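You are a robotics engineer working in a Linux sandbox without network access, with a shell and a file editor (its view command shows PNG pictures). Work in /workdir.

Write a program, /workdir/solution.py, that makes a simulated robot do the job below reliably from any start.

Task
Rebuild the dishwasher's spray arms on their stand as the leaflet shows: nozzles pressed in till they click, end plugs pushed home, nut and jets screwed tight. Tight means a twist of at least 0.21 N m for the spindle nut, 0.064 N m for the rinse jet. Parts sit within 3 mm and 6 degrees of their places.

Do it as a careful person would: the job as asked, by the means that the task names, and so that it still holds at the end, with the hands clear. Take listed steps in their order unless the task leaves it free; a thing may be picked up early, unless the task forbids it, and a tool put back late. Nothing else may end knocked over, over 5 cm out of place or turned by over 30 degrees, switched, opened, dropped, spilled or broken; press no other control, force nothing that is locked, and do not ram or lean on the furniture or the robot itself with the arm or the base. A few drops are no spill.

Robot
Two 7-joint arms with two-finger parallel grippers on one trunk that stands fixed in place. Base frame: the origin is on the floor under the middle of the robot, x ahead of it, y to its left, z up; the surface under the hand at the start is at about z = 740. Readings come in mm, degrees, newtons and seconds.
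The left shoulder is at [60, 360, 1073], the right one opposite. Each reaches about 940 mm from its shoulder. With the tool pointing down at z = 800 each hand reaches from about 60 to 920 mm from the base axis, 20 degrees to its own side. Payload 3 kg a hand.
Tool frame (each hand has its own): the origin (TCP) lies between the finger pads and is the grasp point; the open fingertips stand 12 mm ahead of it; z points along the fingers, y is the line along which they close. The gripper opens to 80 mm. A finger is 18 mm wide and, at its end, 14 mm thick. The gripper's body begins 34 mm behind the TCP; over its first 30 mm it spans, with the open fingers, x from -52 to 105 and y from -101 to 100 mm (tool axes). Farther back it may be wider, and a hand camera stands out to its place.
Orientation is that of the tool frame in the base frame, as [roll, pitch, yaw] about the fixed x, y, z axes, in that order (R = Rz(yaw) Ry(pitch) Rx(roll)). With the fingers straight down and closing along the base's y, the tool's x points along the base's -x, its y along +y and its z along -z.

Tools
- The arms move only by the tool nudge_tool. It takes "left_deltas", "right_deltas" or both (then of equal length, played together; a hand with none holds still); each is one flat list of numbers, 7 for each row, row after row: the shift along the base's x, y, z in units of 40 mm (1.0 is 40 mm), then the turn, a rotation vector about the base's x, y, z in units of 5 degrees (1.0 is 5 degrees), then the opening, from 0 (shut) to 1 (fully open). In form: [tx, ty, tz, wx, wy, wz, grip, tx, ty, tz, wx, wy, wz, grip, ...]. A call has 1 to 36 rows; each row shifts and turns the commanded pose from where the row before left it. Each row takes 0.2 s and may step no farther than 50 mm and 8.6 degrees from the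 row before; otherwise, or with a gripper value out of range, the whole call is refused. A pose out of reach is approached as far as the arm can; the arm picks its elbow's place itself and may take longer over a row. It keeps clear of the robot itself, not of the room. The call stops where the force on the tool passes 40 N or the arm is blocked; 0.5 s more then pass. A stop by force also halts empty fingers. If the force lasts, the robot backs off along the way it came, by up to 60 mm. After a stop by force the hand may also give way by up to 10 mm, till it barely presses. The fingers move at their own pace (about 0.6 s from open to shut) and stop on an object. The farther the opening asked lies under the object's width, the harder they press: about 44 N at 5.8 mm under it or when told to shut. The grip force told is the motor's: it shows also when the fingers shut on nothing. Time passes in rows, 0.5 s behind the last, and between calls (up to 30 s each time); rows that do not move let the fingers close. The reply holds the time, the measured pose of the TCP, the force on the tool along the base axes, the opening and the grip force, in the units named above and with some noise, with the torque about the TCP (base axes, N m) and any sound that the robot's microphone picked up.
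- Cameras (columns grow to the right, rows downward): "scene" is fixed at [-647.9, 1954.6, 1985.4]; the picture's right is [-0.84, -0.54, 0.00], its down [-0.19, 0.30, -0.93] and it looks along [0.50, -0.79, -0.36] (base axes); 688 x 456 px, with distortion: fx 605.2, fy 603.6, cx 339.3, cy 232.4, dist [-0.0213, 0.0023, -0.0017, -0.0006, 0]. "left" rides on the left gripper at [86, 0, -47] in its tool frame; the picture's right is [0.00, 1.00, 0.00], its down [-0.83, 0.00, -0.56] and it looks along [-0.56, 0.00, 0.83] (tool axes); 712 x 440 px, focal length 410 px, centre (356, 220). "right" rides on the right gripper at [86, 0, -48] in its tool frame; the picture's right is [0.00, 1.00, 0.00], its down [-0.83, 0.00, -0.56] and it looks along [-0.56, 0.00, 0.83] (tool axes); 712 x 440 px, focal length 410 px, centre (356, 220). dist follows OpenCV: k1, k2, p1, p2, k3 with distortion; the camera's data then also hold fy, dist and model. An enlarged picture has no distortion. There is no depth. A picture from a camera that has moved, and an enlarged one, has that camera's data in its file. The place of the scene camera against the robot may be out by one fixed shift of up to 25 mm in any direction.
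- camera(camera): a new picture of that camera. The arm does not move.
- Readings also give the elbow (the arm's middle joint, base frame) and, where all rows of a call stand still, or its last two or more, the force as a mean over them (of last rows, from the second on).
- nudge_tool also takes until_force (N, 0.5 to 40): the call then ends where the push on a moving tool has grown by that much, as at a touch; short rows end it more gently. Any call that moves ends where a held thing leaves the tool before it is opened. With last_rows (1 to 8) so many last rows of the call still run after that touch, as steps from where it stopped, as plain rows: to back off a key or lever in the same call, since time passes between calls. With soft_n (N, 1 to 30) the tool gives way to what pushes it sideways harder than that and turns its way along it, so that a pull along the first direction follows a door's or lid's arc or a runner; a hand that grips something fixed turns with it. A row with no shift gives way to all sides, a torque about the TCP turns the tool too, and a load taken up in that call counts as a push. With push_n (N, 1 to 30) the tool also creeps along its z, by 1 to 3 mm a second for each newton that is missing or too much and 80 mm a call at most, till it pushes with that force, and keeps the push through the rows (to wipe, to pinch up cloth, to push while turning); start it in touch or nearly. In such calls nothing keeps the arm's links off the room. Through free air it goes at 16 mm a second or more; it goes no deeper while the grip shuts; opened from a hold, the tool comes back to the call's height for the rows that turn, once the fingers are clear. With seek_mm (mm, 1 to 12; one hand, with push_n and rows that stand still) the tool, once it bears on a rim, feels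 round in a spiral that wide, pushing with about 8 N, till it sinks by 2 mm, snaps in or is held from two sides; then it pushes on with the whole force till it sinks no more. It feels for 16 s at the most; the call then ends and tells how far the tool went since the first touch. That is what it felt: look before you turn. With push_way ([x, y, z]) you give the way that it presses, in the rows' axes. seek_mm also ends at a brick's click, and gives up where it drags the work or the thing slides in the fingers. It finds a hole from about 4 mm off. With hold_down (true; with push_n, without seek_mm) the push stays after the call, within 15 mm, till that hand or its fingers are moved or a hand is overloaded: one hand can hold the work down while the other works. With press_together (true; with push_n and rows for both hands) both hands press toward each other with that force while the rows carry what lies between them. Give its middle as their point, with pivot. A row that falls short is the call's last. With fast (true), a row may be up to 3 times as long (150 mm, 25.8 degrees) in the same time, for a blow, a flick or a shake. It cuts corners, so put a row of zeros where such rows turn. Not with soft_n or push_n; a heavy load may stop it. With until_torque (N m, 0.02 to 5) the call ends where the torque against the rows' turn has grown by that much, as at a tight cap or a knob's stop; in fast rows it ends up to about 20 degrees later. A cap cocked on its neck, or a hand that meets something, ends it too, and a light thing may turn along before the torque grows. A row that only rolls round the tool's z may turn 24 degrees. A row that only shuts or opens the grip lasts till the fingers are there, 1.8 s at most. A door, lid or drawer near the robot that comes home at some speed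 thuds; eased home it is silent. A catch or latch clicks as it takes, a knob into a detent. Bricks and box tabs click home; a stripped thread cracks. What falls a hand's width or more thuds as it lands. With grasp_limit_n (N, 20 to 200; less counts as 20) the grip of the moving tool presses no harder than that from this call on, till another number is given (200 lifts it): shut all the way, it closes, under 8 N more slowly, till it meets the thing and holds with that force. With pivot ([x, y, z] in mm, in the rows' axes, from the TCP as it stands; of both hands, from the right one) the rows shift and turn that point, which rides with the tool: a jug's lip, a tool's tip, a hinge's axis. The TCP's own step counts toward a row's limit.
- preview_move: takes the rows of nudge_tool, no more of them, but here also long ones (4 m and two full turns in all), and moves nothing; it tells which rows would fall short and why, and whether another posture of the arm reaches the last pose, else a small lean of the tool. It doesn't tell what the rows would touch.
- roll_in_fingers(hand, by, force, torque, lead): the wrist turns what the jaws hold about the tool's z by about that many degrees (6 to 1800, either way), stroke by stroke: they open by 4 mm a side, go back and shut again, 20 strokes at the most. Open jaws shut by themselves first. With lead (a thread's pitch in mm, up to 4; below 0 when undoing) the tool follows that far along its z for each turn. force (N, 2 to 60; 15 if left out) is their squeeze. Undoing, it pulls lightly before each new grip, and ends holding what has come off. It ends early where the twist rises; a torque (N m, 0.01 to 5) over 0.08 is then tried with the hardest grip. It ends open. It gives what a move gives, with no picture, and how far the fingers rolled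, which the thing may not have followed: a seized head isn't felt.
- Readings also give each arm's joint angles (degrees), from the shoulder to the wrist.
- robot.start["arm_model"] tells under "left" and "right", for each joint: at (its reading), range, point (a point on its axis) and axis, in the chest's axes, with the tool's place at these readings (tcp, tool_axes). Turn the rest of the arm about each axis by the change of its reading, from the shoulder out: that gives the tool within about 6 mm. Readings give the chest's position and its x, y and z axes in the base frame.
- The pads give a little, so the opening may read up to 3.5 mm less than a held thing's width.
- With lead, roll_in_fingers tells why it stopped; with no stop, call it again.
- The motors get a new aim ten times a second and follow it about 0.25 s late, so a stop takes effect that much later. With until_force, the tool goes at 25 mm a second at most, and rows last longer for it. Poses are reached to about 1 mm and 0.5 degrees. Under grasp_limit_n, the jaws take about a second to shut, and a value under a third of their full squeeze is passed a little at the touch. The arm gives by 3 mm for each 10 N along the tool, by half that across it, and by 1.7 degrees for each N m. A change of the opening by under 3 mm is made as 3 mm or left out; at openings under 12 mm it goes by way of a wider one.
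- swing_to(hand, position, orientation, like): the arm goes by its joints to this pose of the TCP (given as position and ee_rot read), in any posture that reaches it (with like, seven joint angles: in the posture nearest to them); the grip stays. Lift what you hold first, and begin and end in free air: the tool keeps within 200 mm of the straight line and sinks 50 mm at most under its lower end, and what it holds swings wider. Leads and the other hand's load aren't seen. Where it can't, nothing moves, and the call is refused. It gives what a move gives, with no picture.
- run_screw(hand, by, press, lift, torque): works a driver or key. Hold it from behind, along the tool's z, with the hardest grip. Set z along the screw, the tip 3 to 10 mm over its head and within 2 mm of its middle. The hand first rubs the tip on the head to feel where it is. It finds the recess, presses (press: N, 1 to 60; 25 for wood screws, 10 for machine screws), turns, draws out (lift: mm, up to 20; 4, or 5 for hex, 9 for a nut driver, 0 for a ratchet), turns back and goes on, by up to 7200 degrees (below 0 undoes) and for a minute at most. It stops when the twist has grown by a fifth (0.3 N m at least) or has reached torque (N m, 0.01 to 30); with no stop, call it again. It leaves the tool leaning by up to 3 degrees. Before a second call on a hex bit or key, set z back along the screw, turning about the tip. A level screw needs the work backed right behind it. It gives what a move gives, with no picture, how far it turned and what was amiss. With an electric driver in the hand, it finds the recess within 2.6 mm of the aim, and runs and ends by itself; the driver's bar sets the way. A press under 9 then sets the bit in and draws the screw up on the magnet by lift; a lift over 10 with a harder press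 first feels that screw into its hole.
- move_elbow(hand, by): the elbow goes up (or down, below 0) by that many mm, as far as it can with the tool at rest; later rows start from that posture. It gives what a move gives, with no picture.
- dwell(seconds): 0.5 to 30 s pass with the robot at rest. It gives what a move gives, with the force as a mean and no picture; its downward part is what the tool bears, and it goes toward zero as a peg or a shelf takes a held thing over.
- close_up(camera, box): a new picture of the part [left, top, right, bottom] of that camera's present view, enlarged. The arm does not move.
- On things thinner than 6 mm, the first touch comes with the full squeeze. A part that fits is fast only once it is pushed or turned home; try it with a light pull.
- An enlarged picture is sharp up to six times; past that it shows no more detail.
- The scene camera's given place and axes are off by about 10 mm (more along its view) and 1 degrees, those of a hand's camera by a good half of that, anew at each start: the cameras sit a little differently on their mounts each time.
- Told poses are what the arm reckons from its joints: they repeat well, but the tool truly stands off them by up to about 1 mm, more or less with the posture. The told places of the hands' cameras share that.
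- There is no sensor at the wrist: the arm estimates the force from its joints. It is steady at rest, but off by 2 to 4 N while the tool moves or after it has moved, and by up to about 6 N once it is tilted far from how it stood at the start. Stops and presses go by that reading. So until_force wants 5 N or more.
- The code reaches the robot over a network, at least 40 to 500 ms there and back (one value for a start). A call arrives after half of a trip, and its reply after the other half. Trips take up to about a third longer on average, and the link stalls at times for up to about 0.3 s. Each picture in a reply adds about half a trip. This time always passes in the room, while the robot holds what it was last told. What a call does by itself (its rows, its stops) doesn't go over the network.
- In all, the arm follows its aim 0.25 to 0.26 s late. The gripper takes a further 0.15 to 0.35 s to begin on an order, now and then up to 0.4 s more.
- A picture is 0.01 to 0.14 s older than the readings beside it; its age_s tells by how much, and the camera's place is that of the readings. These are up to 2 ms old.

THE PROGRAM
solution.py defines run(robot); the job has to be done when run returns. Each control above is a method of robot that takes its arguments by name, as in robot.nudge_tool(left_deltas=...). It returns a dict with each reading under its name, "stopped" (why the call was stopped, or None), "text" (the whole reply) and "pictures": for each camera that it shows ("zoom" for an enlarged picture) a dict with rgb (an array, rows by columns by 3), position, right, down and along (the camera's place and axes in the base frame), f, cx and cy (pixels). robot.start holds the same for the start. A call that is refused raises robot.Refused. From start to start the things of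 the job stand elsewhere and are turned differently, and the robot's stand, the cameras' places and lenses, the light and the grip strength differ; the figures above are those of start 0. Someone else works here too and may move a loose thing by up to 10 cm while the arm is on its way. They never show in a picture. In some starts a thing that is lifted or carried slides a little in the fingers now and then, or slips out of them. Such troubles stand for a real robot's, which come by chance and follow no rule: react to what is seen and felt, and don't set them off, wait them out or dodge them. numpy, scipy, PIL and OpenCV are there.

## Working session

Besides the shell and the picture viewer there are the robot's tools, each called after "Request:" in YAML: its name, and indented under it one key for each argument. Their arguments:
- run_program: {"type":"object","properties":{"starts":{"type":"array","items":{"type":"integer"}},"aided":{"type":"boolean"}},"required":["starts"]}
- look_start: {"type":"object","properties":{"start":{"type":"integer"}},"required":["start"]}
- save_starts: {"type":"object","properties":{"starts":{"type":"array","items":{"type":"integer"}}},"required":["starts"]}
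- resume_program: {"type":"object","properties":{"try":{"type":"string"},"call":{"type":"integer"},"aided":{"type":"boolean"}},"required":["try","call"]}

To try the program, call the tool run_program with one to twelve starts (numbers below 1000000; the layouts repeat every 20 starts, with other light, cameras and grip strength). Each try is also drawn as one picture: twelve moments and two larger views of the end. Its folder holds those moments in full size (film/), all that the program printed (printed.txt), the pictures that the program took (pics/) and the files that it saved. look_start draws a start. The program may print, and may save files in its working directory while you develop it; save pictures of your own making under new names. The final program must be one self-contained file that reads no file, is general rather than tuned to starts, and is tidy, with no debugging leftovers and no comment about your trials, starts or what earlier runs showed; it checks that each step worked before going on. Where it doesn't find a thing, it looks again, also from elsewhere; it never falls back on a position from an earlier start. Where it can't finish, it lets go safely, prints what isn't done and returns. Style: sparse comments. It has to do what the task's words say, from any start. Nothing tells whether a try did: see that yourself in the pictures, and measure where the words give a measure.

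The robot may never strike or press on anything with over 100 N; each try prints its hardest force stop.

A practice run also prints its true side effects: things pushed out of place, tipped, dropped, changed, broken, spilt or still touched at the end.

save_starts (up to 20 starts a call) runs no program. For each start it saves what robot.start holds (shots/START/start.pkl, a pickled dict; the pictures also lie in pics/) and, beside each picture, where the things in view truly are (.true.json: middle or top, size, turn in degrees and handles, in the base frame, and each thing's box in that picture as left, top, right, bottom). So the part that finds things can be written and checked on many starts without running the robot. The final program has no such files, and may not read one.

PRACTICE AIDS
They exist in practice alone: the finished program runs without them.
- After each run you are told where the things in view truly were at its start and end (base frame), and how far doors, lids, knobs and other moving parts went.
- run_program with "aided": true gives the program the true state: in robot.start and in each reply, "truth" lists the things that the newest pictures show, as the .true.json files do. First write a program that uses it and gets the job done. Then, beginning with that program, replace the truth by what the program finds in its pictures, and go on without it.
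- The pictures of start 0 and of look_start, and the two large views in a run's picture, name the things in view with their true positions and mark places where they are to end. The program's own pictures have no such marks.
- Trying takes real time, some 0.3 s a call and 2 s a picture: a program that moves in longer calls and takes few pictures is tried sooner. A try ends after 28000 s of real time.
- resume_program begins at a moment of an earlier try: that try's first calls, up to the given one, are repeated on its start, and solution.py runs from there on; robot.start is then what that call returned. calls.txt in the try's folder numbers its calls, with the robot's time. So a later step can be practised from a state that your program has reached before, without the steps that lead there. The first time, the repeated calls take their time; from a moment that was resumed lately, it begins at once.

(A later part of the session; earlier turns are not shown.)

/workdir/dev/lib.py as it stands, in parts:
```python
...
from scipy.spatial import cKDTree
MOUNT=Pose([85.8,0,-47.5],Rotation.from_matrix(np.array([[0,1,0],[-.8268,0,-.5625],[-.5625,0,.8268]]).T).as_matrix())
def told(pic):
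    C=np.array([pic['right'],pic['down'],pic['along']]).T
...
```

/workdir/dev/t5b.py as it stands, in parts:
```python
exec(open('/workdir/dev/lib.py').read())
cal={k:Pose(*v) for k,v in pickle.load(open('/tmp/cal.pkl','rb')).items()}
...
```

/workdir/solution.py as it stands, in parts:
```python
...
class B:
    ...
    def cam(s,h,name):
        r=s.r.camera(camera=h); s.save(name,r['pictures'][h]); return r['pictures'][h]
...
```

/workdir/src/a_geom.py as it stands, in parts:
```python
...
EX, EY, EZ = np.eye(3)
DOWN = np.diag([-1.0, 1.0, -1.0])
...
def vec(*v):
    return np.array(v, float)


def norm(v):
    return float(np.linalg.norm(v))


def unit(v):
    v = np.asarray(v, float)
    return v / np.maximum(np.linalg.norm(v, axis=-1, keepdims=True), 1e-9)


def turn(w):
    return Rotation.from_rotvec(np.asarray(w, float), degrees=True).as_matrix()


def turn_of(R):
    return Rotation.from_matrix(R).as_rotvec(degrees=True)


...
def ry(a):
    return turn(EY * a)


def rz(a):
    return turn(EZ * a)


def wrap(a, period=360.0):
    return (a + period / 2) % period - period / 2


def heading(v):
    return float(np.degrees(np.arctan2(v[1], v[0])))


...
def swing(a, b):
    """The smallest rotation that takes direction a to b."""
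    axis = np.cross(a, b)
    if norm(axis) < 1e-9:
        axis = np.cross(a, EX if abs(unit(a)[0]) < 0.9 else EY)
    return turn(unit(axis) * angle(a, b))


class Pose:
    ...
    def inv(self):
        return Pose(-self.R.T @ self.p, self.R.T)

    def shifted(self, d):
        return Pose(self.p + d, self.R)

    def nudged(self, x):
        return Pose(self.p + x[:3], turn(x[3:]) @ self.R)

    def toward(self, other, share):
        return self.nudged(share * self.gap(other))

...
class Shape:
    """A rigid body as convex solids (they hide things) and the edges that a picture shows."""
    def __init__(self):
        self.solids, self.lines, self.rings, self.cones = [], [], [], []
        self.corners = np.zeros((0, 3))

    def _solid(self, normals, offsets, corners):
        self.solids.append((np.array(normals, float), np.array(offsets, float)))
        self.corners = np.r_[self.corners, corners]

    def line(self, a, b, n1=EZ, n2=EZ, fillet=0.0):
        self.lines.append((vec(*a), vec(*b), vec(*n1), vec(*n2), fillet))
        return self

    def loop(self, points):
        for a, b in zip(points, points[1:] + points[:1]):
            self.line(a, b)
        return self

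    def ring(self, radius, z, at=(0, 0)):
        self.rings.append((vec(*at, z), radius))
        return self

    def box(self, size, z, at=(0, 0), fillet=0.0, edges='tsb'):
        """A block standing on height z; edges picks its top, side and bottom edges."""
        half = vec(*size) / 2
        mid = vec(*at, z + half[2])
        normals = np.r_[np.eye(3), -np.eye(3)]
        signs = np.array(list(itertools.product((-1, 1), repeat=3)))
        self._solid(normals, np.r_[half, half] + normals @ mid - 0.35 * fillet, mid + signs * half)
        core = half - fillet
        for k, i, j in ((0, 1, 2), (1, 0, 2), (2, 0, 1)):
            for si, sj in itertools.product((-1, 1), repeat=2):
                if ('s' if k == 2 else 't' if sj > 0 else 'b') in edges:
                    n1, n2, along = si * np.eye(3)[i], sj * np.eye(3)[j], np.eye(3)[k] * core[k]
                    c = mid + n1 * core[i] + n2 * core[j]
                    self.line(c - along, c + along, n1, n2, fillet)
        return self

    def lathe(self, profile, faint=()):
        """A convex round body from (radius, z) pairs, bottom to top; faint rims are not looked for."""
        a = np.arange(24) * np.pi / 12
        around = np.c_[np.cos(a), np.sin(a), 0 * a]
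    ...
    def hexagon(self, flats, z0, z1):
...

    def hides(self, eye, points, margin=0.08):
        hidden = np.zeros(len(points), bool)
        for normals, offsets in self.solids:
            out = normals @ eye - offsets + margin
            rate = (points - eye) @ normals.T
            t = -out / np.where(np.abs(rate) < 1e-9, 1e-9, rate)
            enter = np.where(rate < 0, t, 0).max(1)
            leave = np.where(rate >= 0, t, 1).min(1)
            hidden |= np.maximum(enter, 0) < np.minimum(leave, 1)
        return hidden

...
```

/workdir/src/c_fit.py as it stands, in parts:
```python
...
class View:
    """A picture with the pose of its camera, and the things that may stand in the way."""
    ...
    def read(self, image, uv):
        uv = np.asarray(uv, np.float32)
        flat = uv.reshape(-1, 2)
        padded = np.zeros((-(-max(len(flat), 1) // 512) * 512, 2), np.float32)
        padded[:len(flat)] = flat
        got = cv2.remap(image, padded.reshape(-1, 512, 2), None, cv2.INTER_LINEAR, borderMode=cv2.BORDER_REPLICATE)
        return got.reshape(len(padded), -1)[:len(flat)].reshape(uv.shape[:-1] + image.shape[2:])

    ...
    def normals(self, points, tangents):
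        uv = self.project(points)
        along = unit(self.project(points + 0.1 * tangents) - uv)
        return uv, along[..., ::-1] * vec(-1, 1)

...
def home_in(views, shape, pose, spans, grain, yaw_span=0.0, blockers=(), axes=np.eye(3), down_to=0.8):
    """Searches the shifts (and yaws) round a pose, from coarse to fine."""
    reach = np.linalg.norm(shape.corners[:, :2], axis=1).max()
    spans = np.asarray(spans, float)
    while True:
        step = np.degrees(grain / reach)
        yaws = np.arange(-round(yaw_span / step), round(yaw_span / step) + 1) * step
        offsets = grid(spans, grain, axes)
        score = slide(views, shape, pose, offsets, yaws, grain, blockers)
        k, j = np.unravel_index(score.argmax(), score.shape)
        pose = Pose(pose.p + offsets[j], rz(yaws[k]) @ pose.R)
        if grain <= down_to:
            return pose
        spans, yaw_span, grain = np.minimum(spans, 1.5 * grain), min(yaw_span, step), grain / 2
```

View /tmp/m.png

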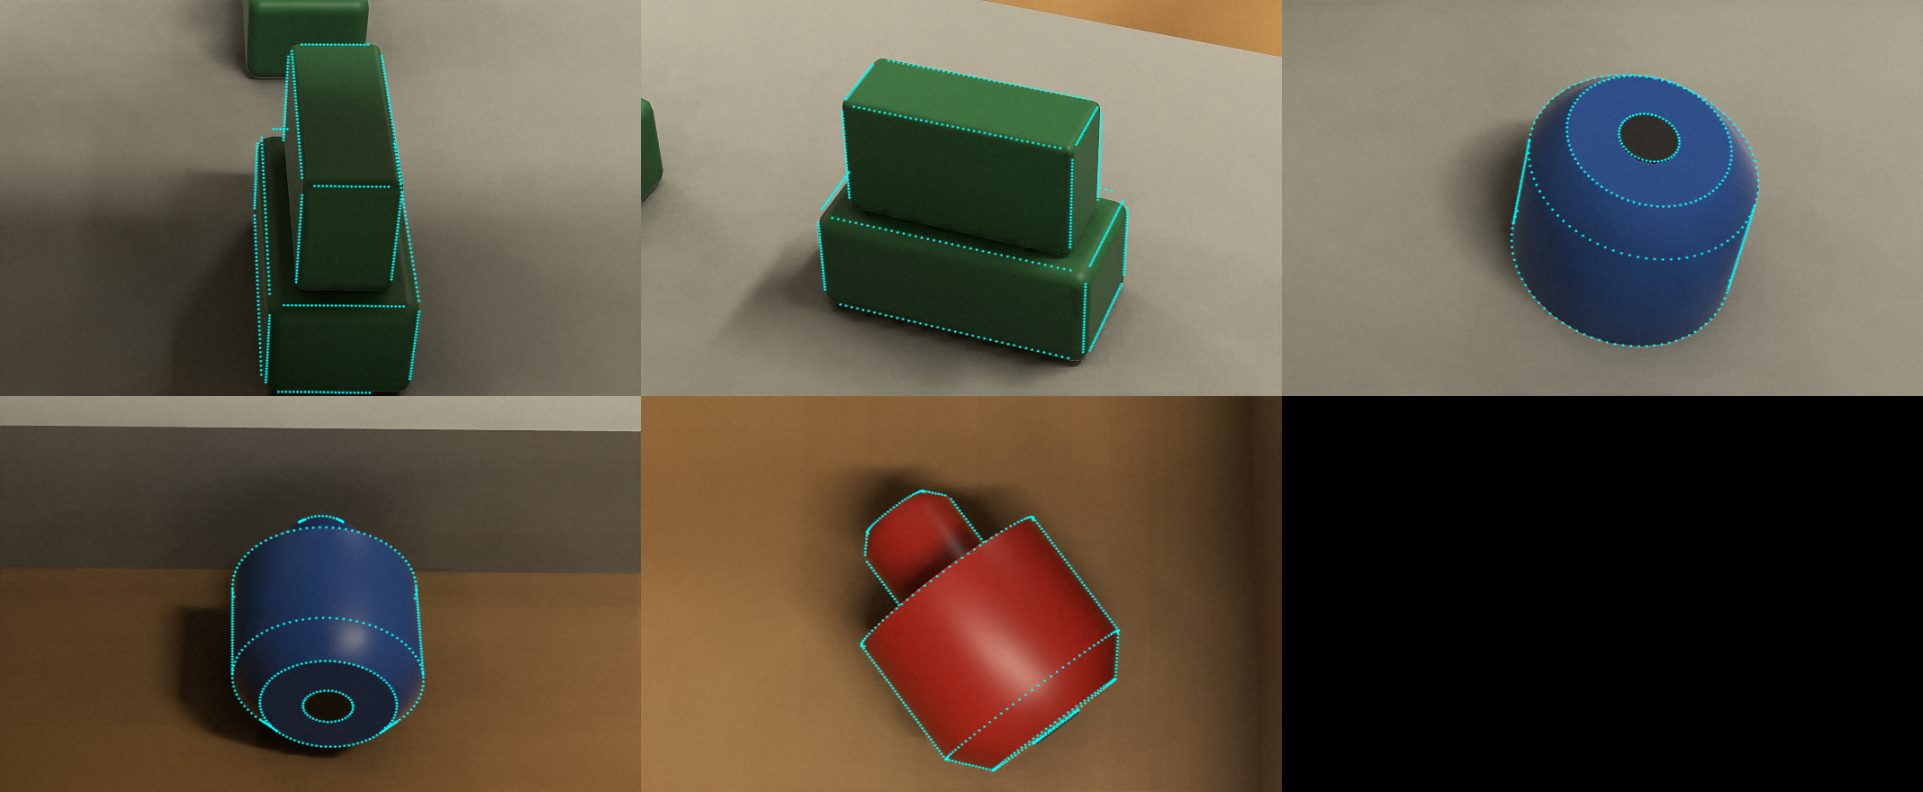

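```bash
cd /workdir; python3 - <<'EOF'
s=open('src/a_geom.py').read()
s=s.replace('''        self.corners = np.zeros((0, 3))

    def _solid(self, normals, offsets, corners):
        self.solids.append((np.array(normals, float), np.array(offsets, float)))
        self.corners = np.r_[self.corners, corners]
''','''        self.hulls = []

    def _solid(self, normals, offsets, hull):
        self.solids.append((np.array(normals, float), np.array(offsets, float)))
        self.hulls.append(np.array(hull, float))
        self.cloud = np.vstack(self.hulls)
        self.middle = (self.cloud.min(0) + self.cloud.max(0)) / 2
        self.radius = np.linalg.norm(self.cloud - self.middle, axis=1).max()
''')
s=s.replace('''        signs = np.array(list(itertools.product((-1, 1), repeat=3)))
        self._solid(normals, np.r_[half, half] + normals @ mid - 0.35 * fillet, mid + signs * half)
        core = half - fillet
''','''        core, hull = half - fillet, []
''')
s=s.replace('''                if ('s' if k == 2 else 't' if sj > 0 else 'b') in edges:
                    n1, n2, along = si * np.eye(3)[i], sj * np.eye(3)[j], np.eye(3)[k] * core[k]
                    c = mid + n1 * core[i] + n2 * core[j]
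                    self.line(c - along, c + along, n1, n2, fillet)
        return self
''','''                n1, n2, along = si * np.eye(3)[i], sj * np.eye(3)[j], np.eye(3)[k]
                c = mid + n1 * core[i] + n2 * core[j]
                hull += list(c + (n1 + n2) * fillet + np.outer(np.linspace(-1, 1, 2 + int(half[k] / 4)), along * half))
                if ('s' if k == 2 else 't' if sj > 0 else 'b') in edges:
                    self.line(c - along * core, c + along * core, n1, n2, fillet)
        self._solid(normals, np.r_[half, half] + normals @ mid - 0.35 * fillet, hull)
        return self
''')
s=s.replace('''    def hides(self''','''    def distance(self, points):
        return np.min([(points @ normals.T - offsets).max(1) for normals, offsets in self.solids], 0)

    def hides(self''')
s+='''

def clearance(shape, pose, others):
    """About how far a shape is from the nearest of the (shape, pose) pairs, up to 30 mm."""
    least = 30.0
    for other, at in others:
        between = at.inv() @ pose
        if other.distance(between(shape.middle)[None])[0] < shape.radius + least:
            least = min(least, other.distance(between(shape.cloud)).min(),
                        shape.distance(between.inv()(other.cloud)).min())
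    return least
'''
open('src/a_geom.py','w').write(s)
s=open('src/c_fit.py').read()
s=s.replace("reach = np.linalg.norm(shape.corners[:, :2], axis=1).max()\n    spans","spans").replace("np.degrees(grain / reach)","np.degrees(grain / shape.radius)")
open('src/c_fit.py','w').write(s)
s=open('dev/lib.py').read()
s=s.replace("MOUNT=Pose([85.8,0,-47.5],Rotation.from_matrix(np.array([[0,1,0],[-.8268,0,-.5625],[-.5625,0,.8268]]).T).as_matrix())\n","")
open('dev/lib.py','w').write(s)
EOF
cat > src/b_parts.py <<'EOF'
# ---------------------------------------------------------------- the things (mm)

TABLE = 740.0
BOARD_TOP = 20.0
PLATE_TOP = 10.0
BOSS_TOP = 30.0
SPINDLE_TOP = 107.0
WASH_HOLES = {'blue': (-82, -48, 48, 82), 'red': (-116, 116)}
WASH_END = 145.0
RINSE_HOLES = (-92, 92)
MOUNT = Pose((85.8, 0, -47.5), ry(-34.23) @ rz(90))


def rectangle(x, y, z):
    return [(x / 2, y / 2, z), (-x / 2, y / 2, z), (-x / 2, -y / 2, z), (x / 2, -y / 2, z)]


def stand_shape():
    s = Shape().box((260, 110, PLATE_TOP), 0, fillet=1.5, edges='t')
    s.lathe([(19.75, PLATE_TOP), (19.75, BOSS_TOP - 1), (19.2, BOSS_TOP - 0.4)], faint=[2])
    s.lathe([(4.9, BOSS_TOP), (4.9, SPINDLE_TOP - 0.9), (4.2, SPINDLE_TOP - 0.2)], faint=[0, 1])
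    for x in (-100, 100):
        s.box((9.8, 51.8, 23.5), PLATE_TOP, (x, 0), 0.6, 's')
        for k in (-1, 1):
            s.box((9.8, 4.6, 11.5), 33.5, (x, k * 23.6), 0.6, 't')
            s.line((x + k * 4.3, -17, 32.9), (x + k * 4.3, 17, 32.9), k * EX, EZ, 0.6)
    return s


def wash_shape():
    s = Shape().box((2 * WASH_END, 36, 18), 0).box((36, 36, 10), 18, edges='ts').loop(rectangle(20.6, 20.6, 28))
    for x in WASH_HOLES['blue'] + WASH_HOLES['red']:
        s.ring(4.5, 18, (x, 0))
    for x in (-WASH_END, WASH_END):
        s.loop([(x, 15, 15), (x, -15, 15), (x, -15, 3), (x, 15, 3)])
    return s


def rinse_shape():
    s = Shape().box((220, 18, 12), 0).box((31.8, 31.8, 16), 0).ring(5.7, 16)
    for x in RINSE_HOLES:
        s.ring(4, 12, (x, 0))
    return s


def coupling_shape():
    s = Shape().box((19.7, 19.7, 10), 0, fillet=1, edges='sb').box((32, 32, 10), 10, fillet=1, edges='tb')
    return s.box((19.7, 19.7, 10), 20, fillet=1, edges='ts').ring(5.6, 0).ring(5.6, 30)


def leaflet_shape():
    """A tent card; its printed face looks along -x."""
    s = Shape()
    face = [vec(-96.5, -210, 0), vec(-96.5, 210, 0), vec(0, 210, 265), vec(0, -210, 265)]
    slopes = unit([(-265, 0, 96.5), (265, 0, 96.5)])
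    rim = [a + (b - a) * t for a, b in zip(face, face[1:] + face[:1]) for t in np.linspace(0, 1, 20)]
    s._solid(np.r_[slopes, [EY, -EY, -EZ]], [slopes[0, 2] * 265] * 2 + [210, 210, 0], rim)
    return s.loop(face)


def finger_shape(width):
    s = Shape()
    for k in (-1, 1):
        y = k * width / 2
        s.box((17.5, 14, 17.5), -5.5, (0, y + k * 7), edges='')
        s.box((20, 17, 28.5), -34, (0, y + k * 16.5), edges='')
        s.line((8.75, y + k * 9, -3), (8.75, y + k * 9, 8))
        s.line((8.75, y + k * 13.8, -2), (8.75, y + k * 13.8, 8))
        s.line((8.75, y + k * 1.5, -5.5), (8.75, y + k * 7, -5.5))
        s.line((5.25, y + k * 1.5, 8.5), (5.25, y + k * 11, 8.5), EX, EZ, 3.5)
    return s


def hand_shape():
    s = Shape().box((36, 202, 26), -60).box((50, 204, 44), -104).box((22, 32, 36), -81, (-41, 0))
    s.box((20, 26, 36), -83, (86, 0)).box((12, 26, 24), -81, (102, 0)).box((56, 12, 26), -92, (50, 0))
    return s.lathe([(70, -290), (70, -125), (48, -104)])


STAND, BOARD, LEAFLET, HAND = stand_shape(), Shape().box((310, 220, 20), 0, edges='t'), leaflet_shape(), hand_shape()
WASH_ARM, RINSE_ARM, COUPLING = wash_shape(), rinse_shape(), coupling_shape()
BUSH = Shape().lathe([(16, 0), (16, 3.9)]).lathe([(9.6, 3.9), (9.6, 16.5), (8.1, 18)]).ring(5.5, 0).ring(5.5, 18)
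RING = Shape().lathe([(14, 0.2), (14, 7.6)]).ring(5.6, 0).ring(5.6, 7.8)
NUT = Shape().lathe([(15.85, 0.3), (15.85, 15.6)]).ring(5.3, 0).ring(5.3, 15.8)
NOZZLE = Shape().lathe([(2.8, -7), (4.2, -5.5), (4.2, 0)], faint=[1, 2]).lathe([(8.5, 0), (8.5, 11.1), (6, 14)]).ring(2.2, 14.2)
JET = Shape().lathe([(2.8, -6), (3.7, -5), (3.7, 0)], faint=[1, 2]).hexagon(14.7, 0, 11).lathe([(5, 11), (3, 16)])
PLUG = Shape().box((18, 36, 14), 0, fillet=1.6).box((11.4, 29.4, 17.2), 12.8, fillet=1.2, edges='ts')
EOF
cat > src/d_arm.py <<'EOF'
# ---------------------------------------------------------------- the arms

class Trouble(Exception):
    """A step didn't go as planned."""


def stance(yaw, pitch=0.0):
    """Tool axes: fingers down, the camera behind; a positive pitch lowers the camera."""
    return rz(yaw) @ ry(pitch) @ DOWN


def lean_and_yaw(R):
    lean = swing(-EZ, R[:, 2])
    return turn_of(lean), heading((lean.T @ R @ DOWN)[:, 0])


def straight(a, b, step, step_angle=7.5):
    gap = a.gap(b)
    n = max(1, int(np.ceil(max(norm(gap[:3]) / step, norm(gap[3:]) / step_angle))))
    return [a.toward(b, (k + 1) / n) for k in range(n)]


class Arm:
    def __init__(self, robot, side):
        self.robot, self.side, self.sign = robot, side, 1 if side == 'left' else -1
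        model, chest = robot.start['arm_model'][side], vec(*robot.start['chest position'])
        self.rest, self.limits = vec(*model['at']), np.array(model['range'], float)
        self.pivots, self.axes = np.array(model['point']) + chest, unit(model['axis'])
        self.note(robot.start)
        self.rest_pose = self.aim = self.pose
        self.opening, self.mount = 80.0, MOUNT
        self.load = None

    def note(self, reply):
        self.reply = reply
        angles = reply[self.side + '_ee_rot']
        self.pose = Pose(reply[self.side + '_position'], Rotation.from_euler('xyz', angles, degrees=True).as_matrix())
        self.width = reply[self.side + '_width']
        self.force = vec(*reply[self.side + '_wrist_force'])
        self.joints = vec(*reply[self.side + '_joint angles'])
        return reply

    def bearing(self, p):
        return heading(p - self.pivots[0])

    def solve(self, poses):
        """Joint angles for the poses, and the room that is left to the limits (degrees; below 0: out of reach)."""
        goal_p, goal_R = np.array([t.p for t in poses]), np.array([t.R for t in poses])
        q = np.tile(self.rest, (len(poses), 1))
        swivel = np.array([self.bearing(p) for p in goal_p]) - self.bearing(self.rest_pose.p)
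        yaws = np.array([lean_and_yaw(R)[1] for R in goal_R]) - lean_and_yaw(self.rest_pose.R)[1]
        q[:, 0] += swivel * np.sign(self.axes[0, 2])
        q[:, 6] += (yaws - swivel) * np.sign(self.axes[6, 2])
        middle = self.limits[6].mean()
        for _ in range(30):
            R, p, axes, pivots = np.tile(np.eye(3), (len(q), 1, 1)), np.zeros((len(q), 3)), [], []
            for axis, pivot, dq in zip(self.axes, self.pivots, (q - self.rest).T):
                axes.append(R @ axis)
                pivots.append(R @ pivot + p)
                R = R @ turn(np.outer(dq, axis))
                p = pivots[-1] - R @ pivot
            p, R = R @ self.rest_pose.p + p, R @ self.rest_pose.R
            miss = np.c_[(goal_p - p) / 300, np.radians(turn_of(goal_R @ R.transpose(0, 2, 1)))]
            J = np.stack([np.c_[np.cross(a, p - c) / 300, a] for a, c in zip(axes, pivots)], 2)
            dq = np.degrees(np.einsum('nij,ni->nj', J, np.linalg.solve(
                J @ J.transpose(0, 2, 1) + 0.002 * np.eye(6), miss[..., None])[..., 0]))
            q += dq / np.maximum(1, np.abs(dq).max(1, keepdims=True) / 15)
        q[:, 6] = middle + wrap(q[:, 6] - middle)
        room = np.minimum(q - self.limits[:, 0], self.limits[:, 1] - q).min(1)
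        room = np.minimum(room, q[:, 3] - 33)
        return q, np.where(np.linalg.norm(miss, axis=1) < 0.004, room, -99)

    def glide(self, a, b, step=40.0):
        """Poses from a to b that turn the wrist the way round that its last joint allows."""
        (lean_a, yaw_a), (lean_b, yaw_b) = lean_and_yaw(a.R), lean_and_yaw(b.R)
        q = self.solve([a, b])[0]
        last = self.joints[6] if norm(a.gap(self.pose)[3:]) < 5 and norm(a.p[:2] - self.pose.p[:2]) < 60 else q[0, 6]
        needed = (q[1, 6] - last) * np.sign(self.axes[6, 2]) + self.bearing(b.p) - self.bearing(a.p)
        spin = needed + wrap(yaw_b - yaw_a - needed)
        n = max(1, int(np.ceil(max(norm(b.p - a.p) / step, (abs(spin) + 0.6 * norm(lean_b - lean_a)) / 7.5,
                                   np.hypot(spin, norm(lean_b - lean_a)) / 7))))
        return [Pose(a.p + t * (b.p - a.p), turn(lean_a + t * (lean_b - lean_a)) @ stance(yaw_a + t * spin))
                for t in (np.arange(n) + 1) / n]

    def rows(self, poses):
        gaps = [a.gap(b) for a, b in zip([self.aim] + poses, poses)]
        return [float(x) for g in gaps for x in (*g[:3] / 40, *g[3:] / 5, self.opening / 80)]

    def can(self, poses):
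        reply = self.robot.preview_move(**{self.side + '_deltas': self.rows(poses)})
        return self.side + ' hand would fall short' not in reply

    def play(self, poses, **options):
        """Runs through the poses, one for each row. Gives the reason if it was stopped."""
        for k in range(0, len(poses), 36):
            part = poses[k:k + 36]
            stopped = self.note(self.robot.nudge_tool(**{self.side + '_deltas': self.rows(part)}, **options))['stopped']
            self.aim = self.pose if stopped else part[-1]
            if stopped:
                return stopped

    def fly(self, poses, settle=2):
        """A move through free air; the aim is kept in step with where the tool gets to."""
        stopped = self.play(poses + poses[-1:] * settle)
        gap = self.aim.gap(self.pose)
        astray = max(norm(gap[:3]) / 2, norm(gap[3:]))
        self.aim = self.aim.toward(self.pose, 1.0 if astray > 1 else 0.4)
        if stopped or astray > 5:
            raise Trouble(f'the {self.side} arm did not get through ({stopped or "out of reach"})')

    def move(self, goal, step=30.0, within=None):
        self.fly(straight(self.aim, goal, step))
        for _ in range(3):
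            gap = self.pose.gap(goal)
            if within is None or max(norm(gap[:3]), norm(gap[3:])) < within:
                break
            self.fly([self.aim.nudged(gap)])

    def set_jaws(self, opening, **options):
        self.opening = float(np.clip(opening, 0, 80))
        self.play([self.aim] * 2, **options)

    def look(self, points=None):
        """A picture from the hand's camera; with points, an enlarged one of them."""
        camera, box = self.pose @ self.mount, None
        if points is not None:
            q = camera.inv()(points)
            uv = np.clip(vec(356, 220) + 410 * q[:, :2] / np.maximum(q[:, 2:], 10), 0, (712, 440))
            half = vec(356, 220) * np.clip(np.max((np.ptp(uv, axis=0) + 12) / (712, 440)), 1 / 6, 1)
            middle = np.clip((uv.min(0) + uv.max(0)) / 2, half, (712, 440) - half)
            box = [int(x) for x in (*middle - half, *middle + half)] if half[0] < 320 else None
        if box:
            picture = self.robot.close_up(camera=self.side, box=box)['pictures']['zoom']
        else:
            picture = self.robot.camera(camera=self.side)['pictures'][self.side]
        axes = Rotation.from_matrix(np.column_stack([picture[k] for k in ('right', 'down', 'along')])).as_matrix()
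        tool = Pose(self.pose.p, axes @ MOUNT.R.T)
        return View(picture, tool, self.mount, [(finger_shape(self.width), tool)])
EOF
cat > dev/hooks.py <<'EOF'
# ---- dev hooks
import pickle, time, os, traceback
np.set_printoptions(suppress=True, linewidth=220, precision=2)
LOG = open('log.txt', 'w') if not os.environ.get('OFFLINE') else None
STATE = dict(n=0, t=0, views=0, truth=None)
def log(*a):
    print(f"[{STATE['n']} {STATE['t']:.0f}s]", *a, file=LOG, flush=True)
def ps(P):
    return f"{np.round(P.p,1)} z{np.round(P.R[:,2],3)} yaw {P.yaw:.1f}"
class Spy:
    def __init__(s, r): s.r = r; s.start = r.start; s.Refused = r.Refused
    def __getattr__(s, name):
        def call(**k):
            STATE['n'] += 1
            r = getattr(s.r, name)(**k)
            STATE['t'] = r.get('time', STATE['t']); STATE['truth'] = r.get('truth', STATE['truth'])
            if name not in ('camera', 'close_up'):
                hs = [h for h in ('left', 'right') if h + '_deltas' in k or k.get('hand') == h]
                extra = [l for l in r['text'].split('\n') if not l.startswith(('left_', 'right_', 'chest', 'time', 'left joints', 'right joints'))]
                log('  .', name, {a: (len(b) // 7 if a.endswith('deltas') else b) for a, b in k.items()},
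                    *[f"{r[h+'_position']} {r[h+'_ee_rot']} F{r[h+'_wrist_force']} T{r[h+'_wrist_torque']} w{r[h+'_width']} g{r[h+'_grasp_force']} q{[round(x) for x in r[h+'_joint angles']]}" for h in hs if h + '_position' in r], *extra)
            return r
        return call
_look = Arm.look
def look(self, points=None):
    v = _look(self, points)
    v.n = STATE['n']; v.side = self.side; v.width = self.width
    if LOG: pickle.dump(dict(side=self.side, jpg=cv2.imencode('.jpg', v.rgb, [cv2.IMWRITE_JPEG_QUALITY, 97])[1], f=v.f, cx=v.centre[0] + .5, cy=v.centre[1] + .5, tool=(v.tool.p, v.tool.R), mount=(self.mount.p, self.mount.R), width=self.width, truth=STATE['truth']), open(f'v{v.n:04d}.pkl', 'wb'))
    return v
Arm.look = look
EOF
cat >> dev/lib.py <<'EOF'
def loadv(run,n,mount=None):
    d=pickle.load(open(f'/workdir/runs/{run}/v{n:04d}.pkl','rb')); d['rgb']=cv2.imdecode(d['jpg'],1); tool=Pose(*d['tool'])
    v=View(d,tool,mount or Pose(*d['mount']),[(finger_shape(d['width']),tool)]); v.side=d['side']; v.width=d['width']; v.truth=d['truth']; v.n=n
    return v
def nums(run): return sorted(int(f[-8:-4]) for f in glob.glob(f'/workdir/runs/{run}/v*.pkl'))
EOF
cat > dev/build.sh <<'EOF'
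#!/bin/bash
# build.sh main.py : src + hooks + main
cd /workdir; (for f in src/*.py; do cat $f; echo; echo; done; cat dev/hooks.py; cat $1) > solution.py; python3 -m py_compile solution.py
EOF
chmod +x dev/build.sh
cat > dev/m_survey.py <<'EOF'
def run(robot):
    robot=Spy(robot)
    arms=[Arm(robot,'right'),Arm(robot,'left')]
    def park(a): a.fly(a.glide(a.aim,Pose((400,a.sign*480,1050),stance(0))))
    for a in arms: a.move(Pose((*a.aim.p[:2],1060),a.aim.R))
    park(arms[1])
    for a in arms:
        for x,y,p in((520,380,25),(630,360,8),(600,110,8),(510,110,25)):
            a.fly(a.glide(a.aim,Pose((x,a.sign*y,1060),stance(0,p)))); v=a.look()
            log(a.solve([a.pose]))
        S=np.array([t for t in STATE['truth'] if t['name']=='spray arm stand'][0]['centre']); S[2]=765
        for yaw,pitch,dist in((0,10,290),(-65,0,240),(65,0,240),(0,-15,260)):
            R=stance(a.bearing(S)+yaw,pitch); cam=R@MOUNT.R
            T=Pose(S-dist*cam[:,2]-R@MOUNT.p,R); log(a.solve([T]))
            try: a.fly(a.glide(a.aim,T))
            except Trouble as e: log(e)
            a.look()
        a.move(a.aim.shifted(EZ*120)); park(a)
    r,l=arms
    r.fly(r.glide(r.aim,Pose((500,-100,1050),stance(0))))
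    l.fly(l.glide(l.aim,Pose((500,200,1100),stance(-90,-55.8))))
    l.look(np.array([[380,-100,1030],[580,-100,1150.]]))
EOF
dev/build.sh dev/m_survey.py; python3 -c "
exec(open('dev/lib.py').read()); print(MOUNT.R.T)"
```

```text
[[ 0.    1.    0.  ]
 [-0.83  0.   -0.56]
 [-0.56  0.    0.83]]
```

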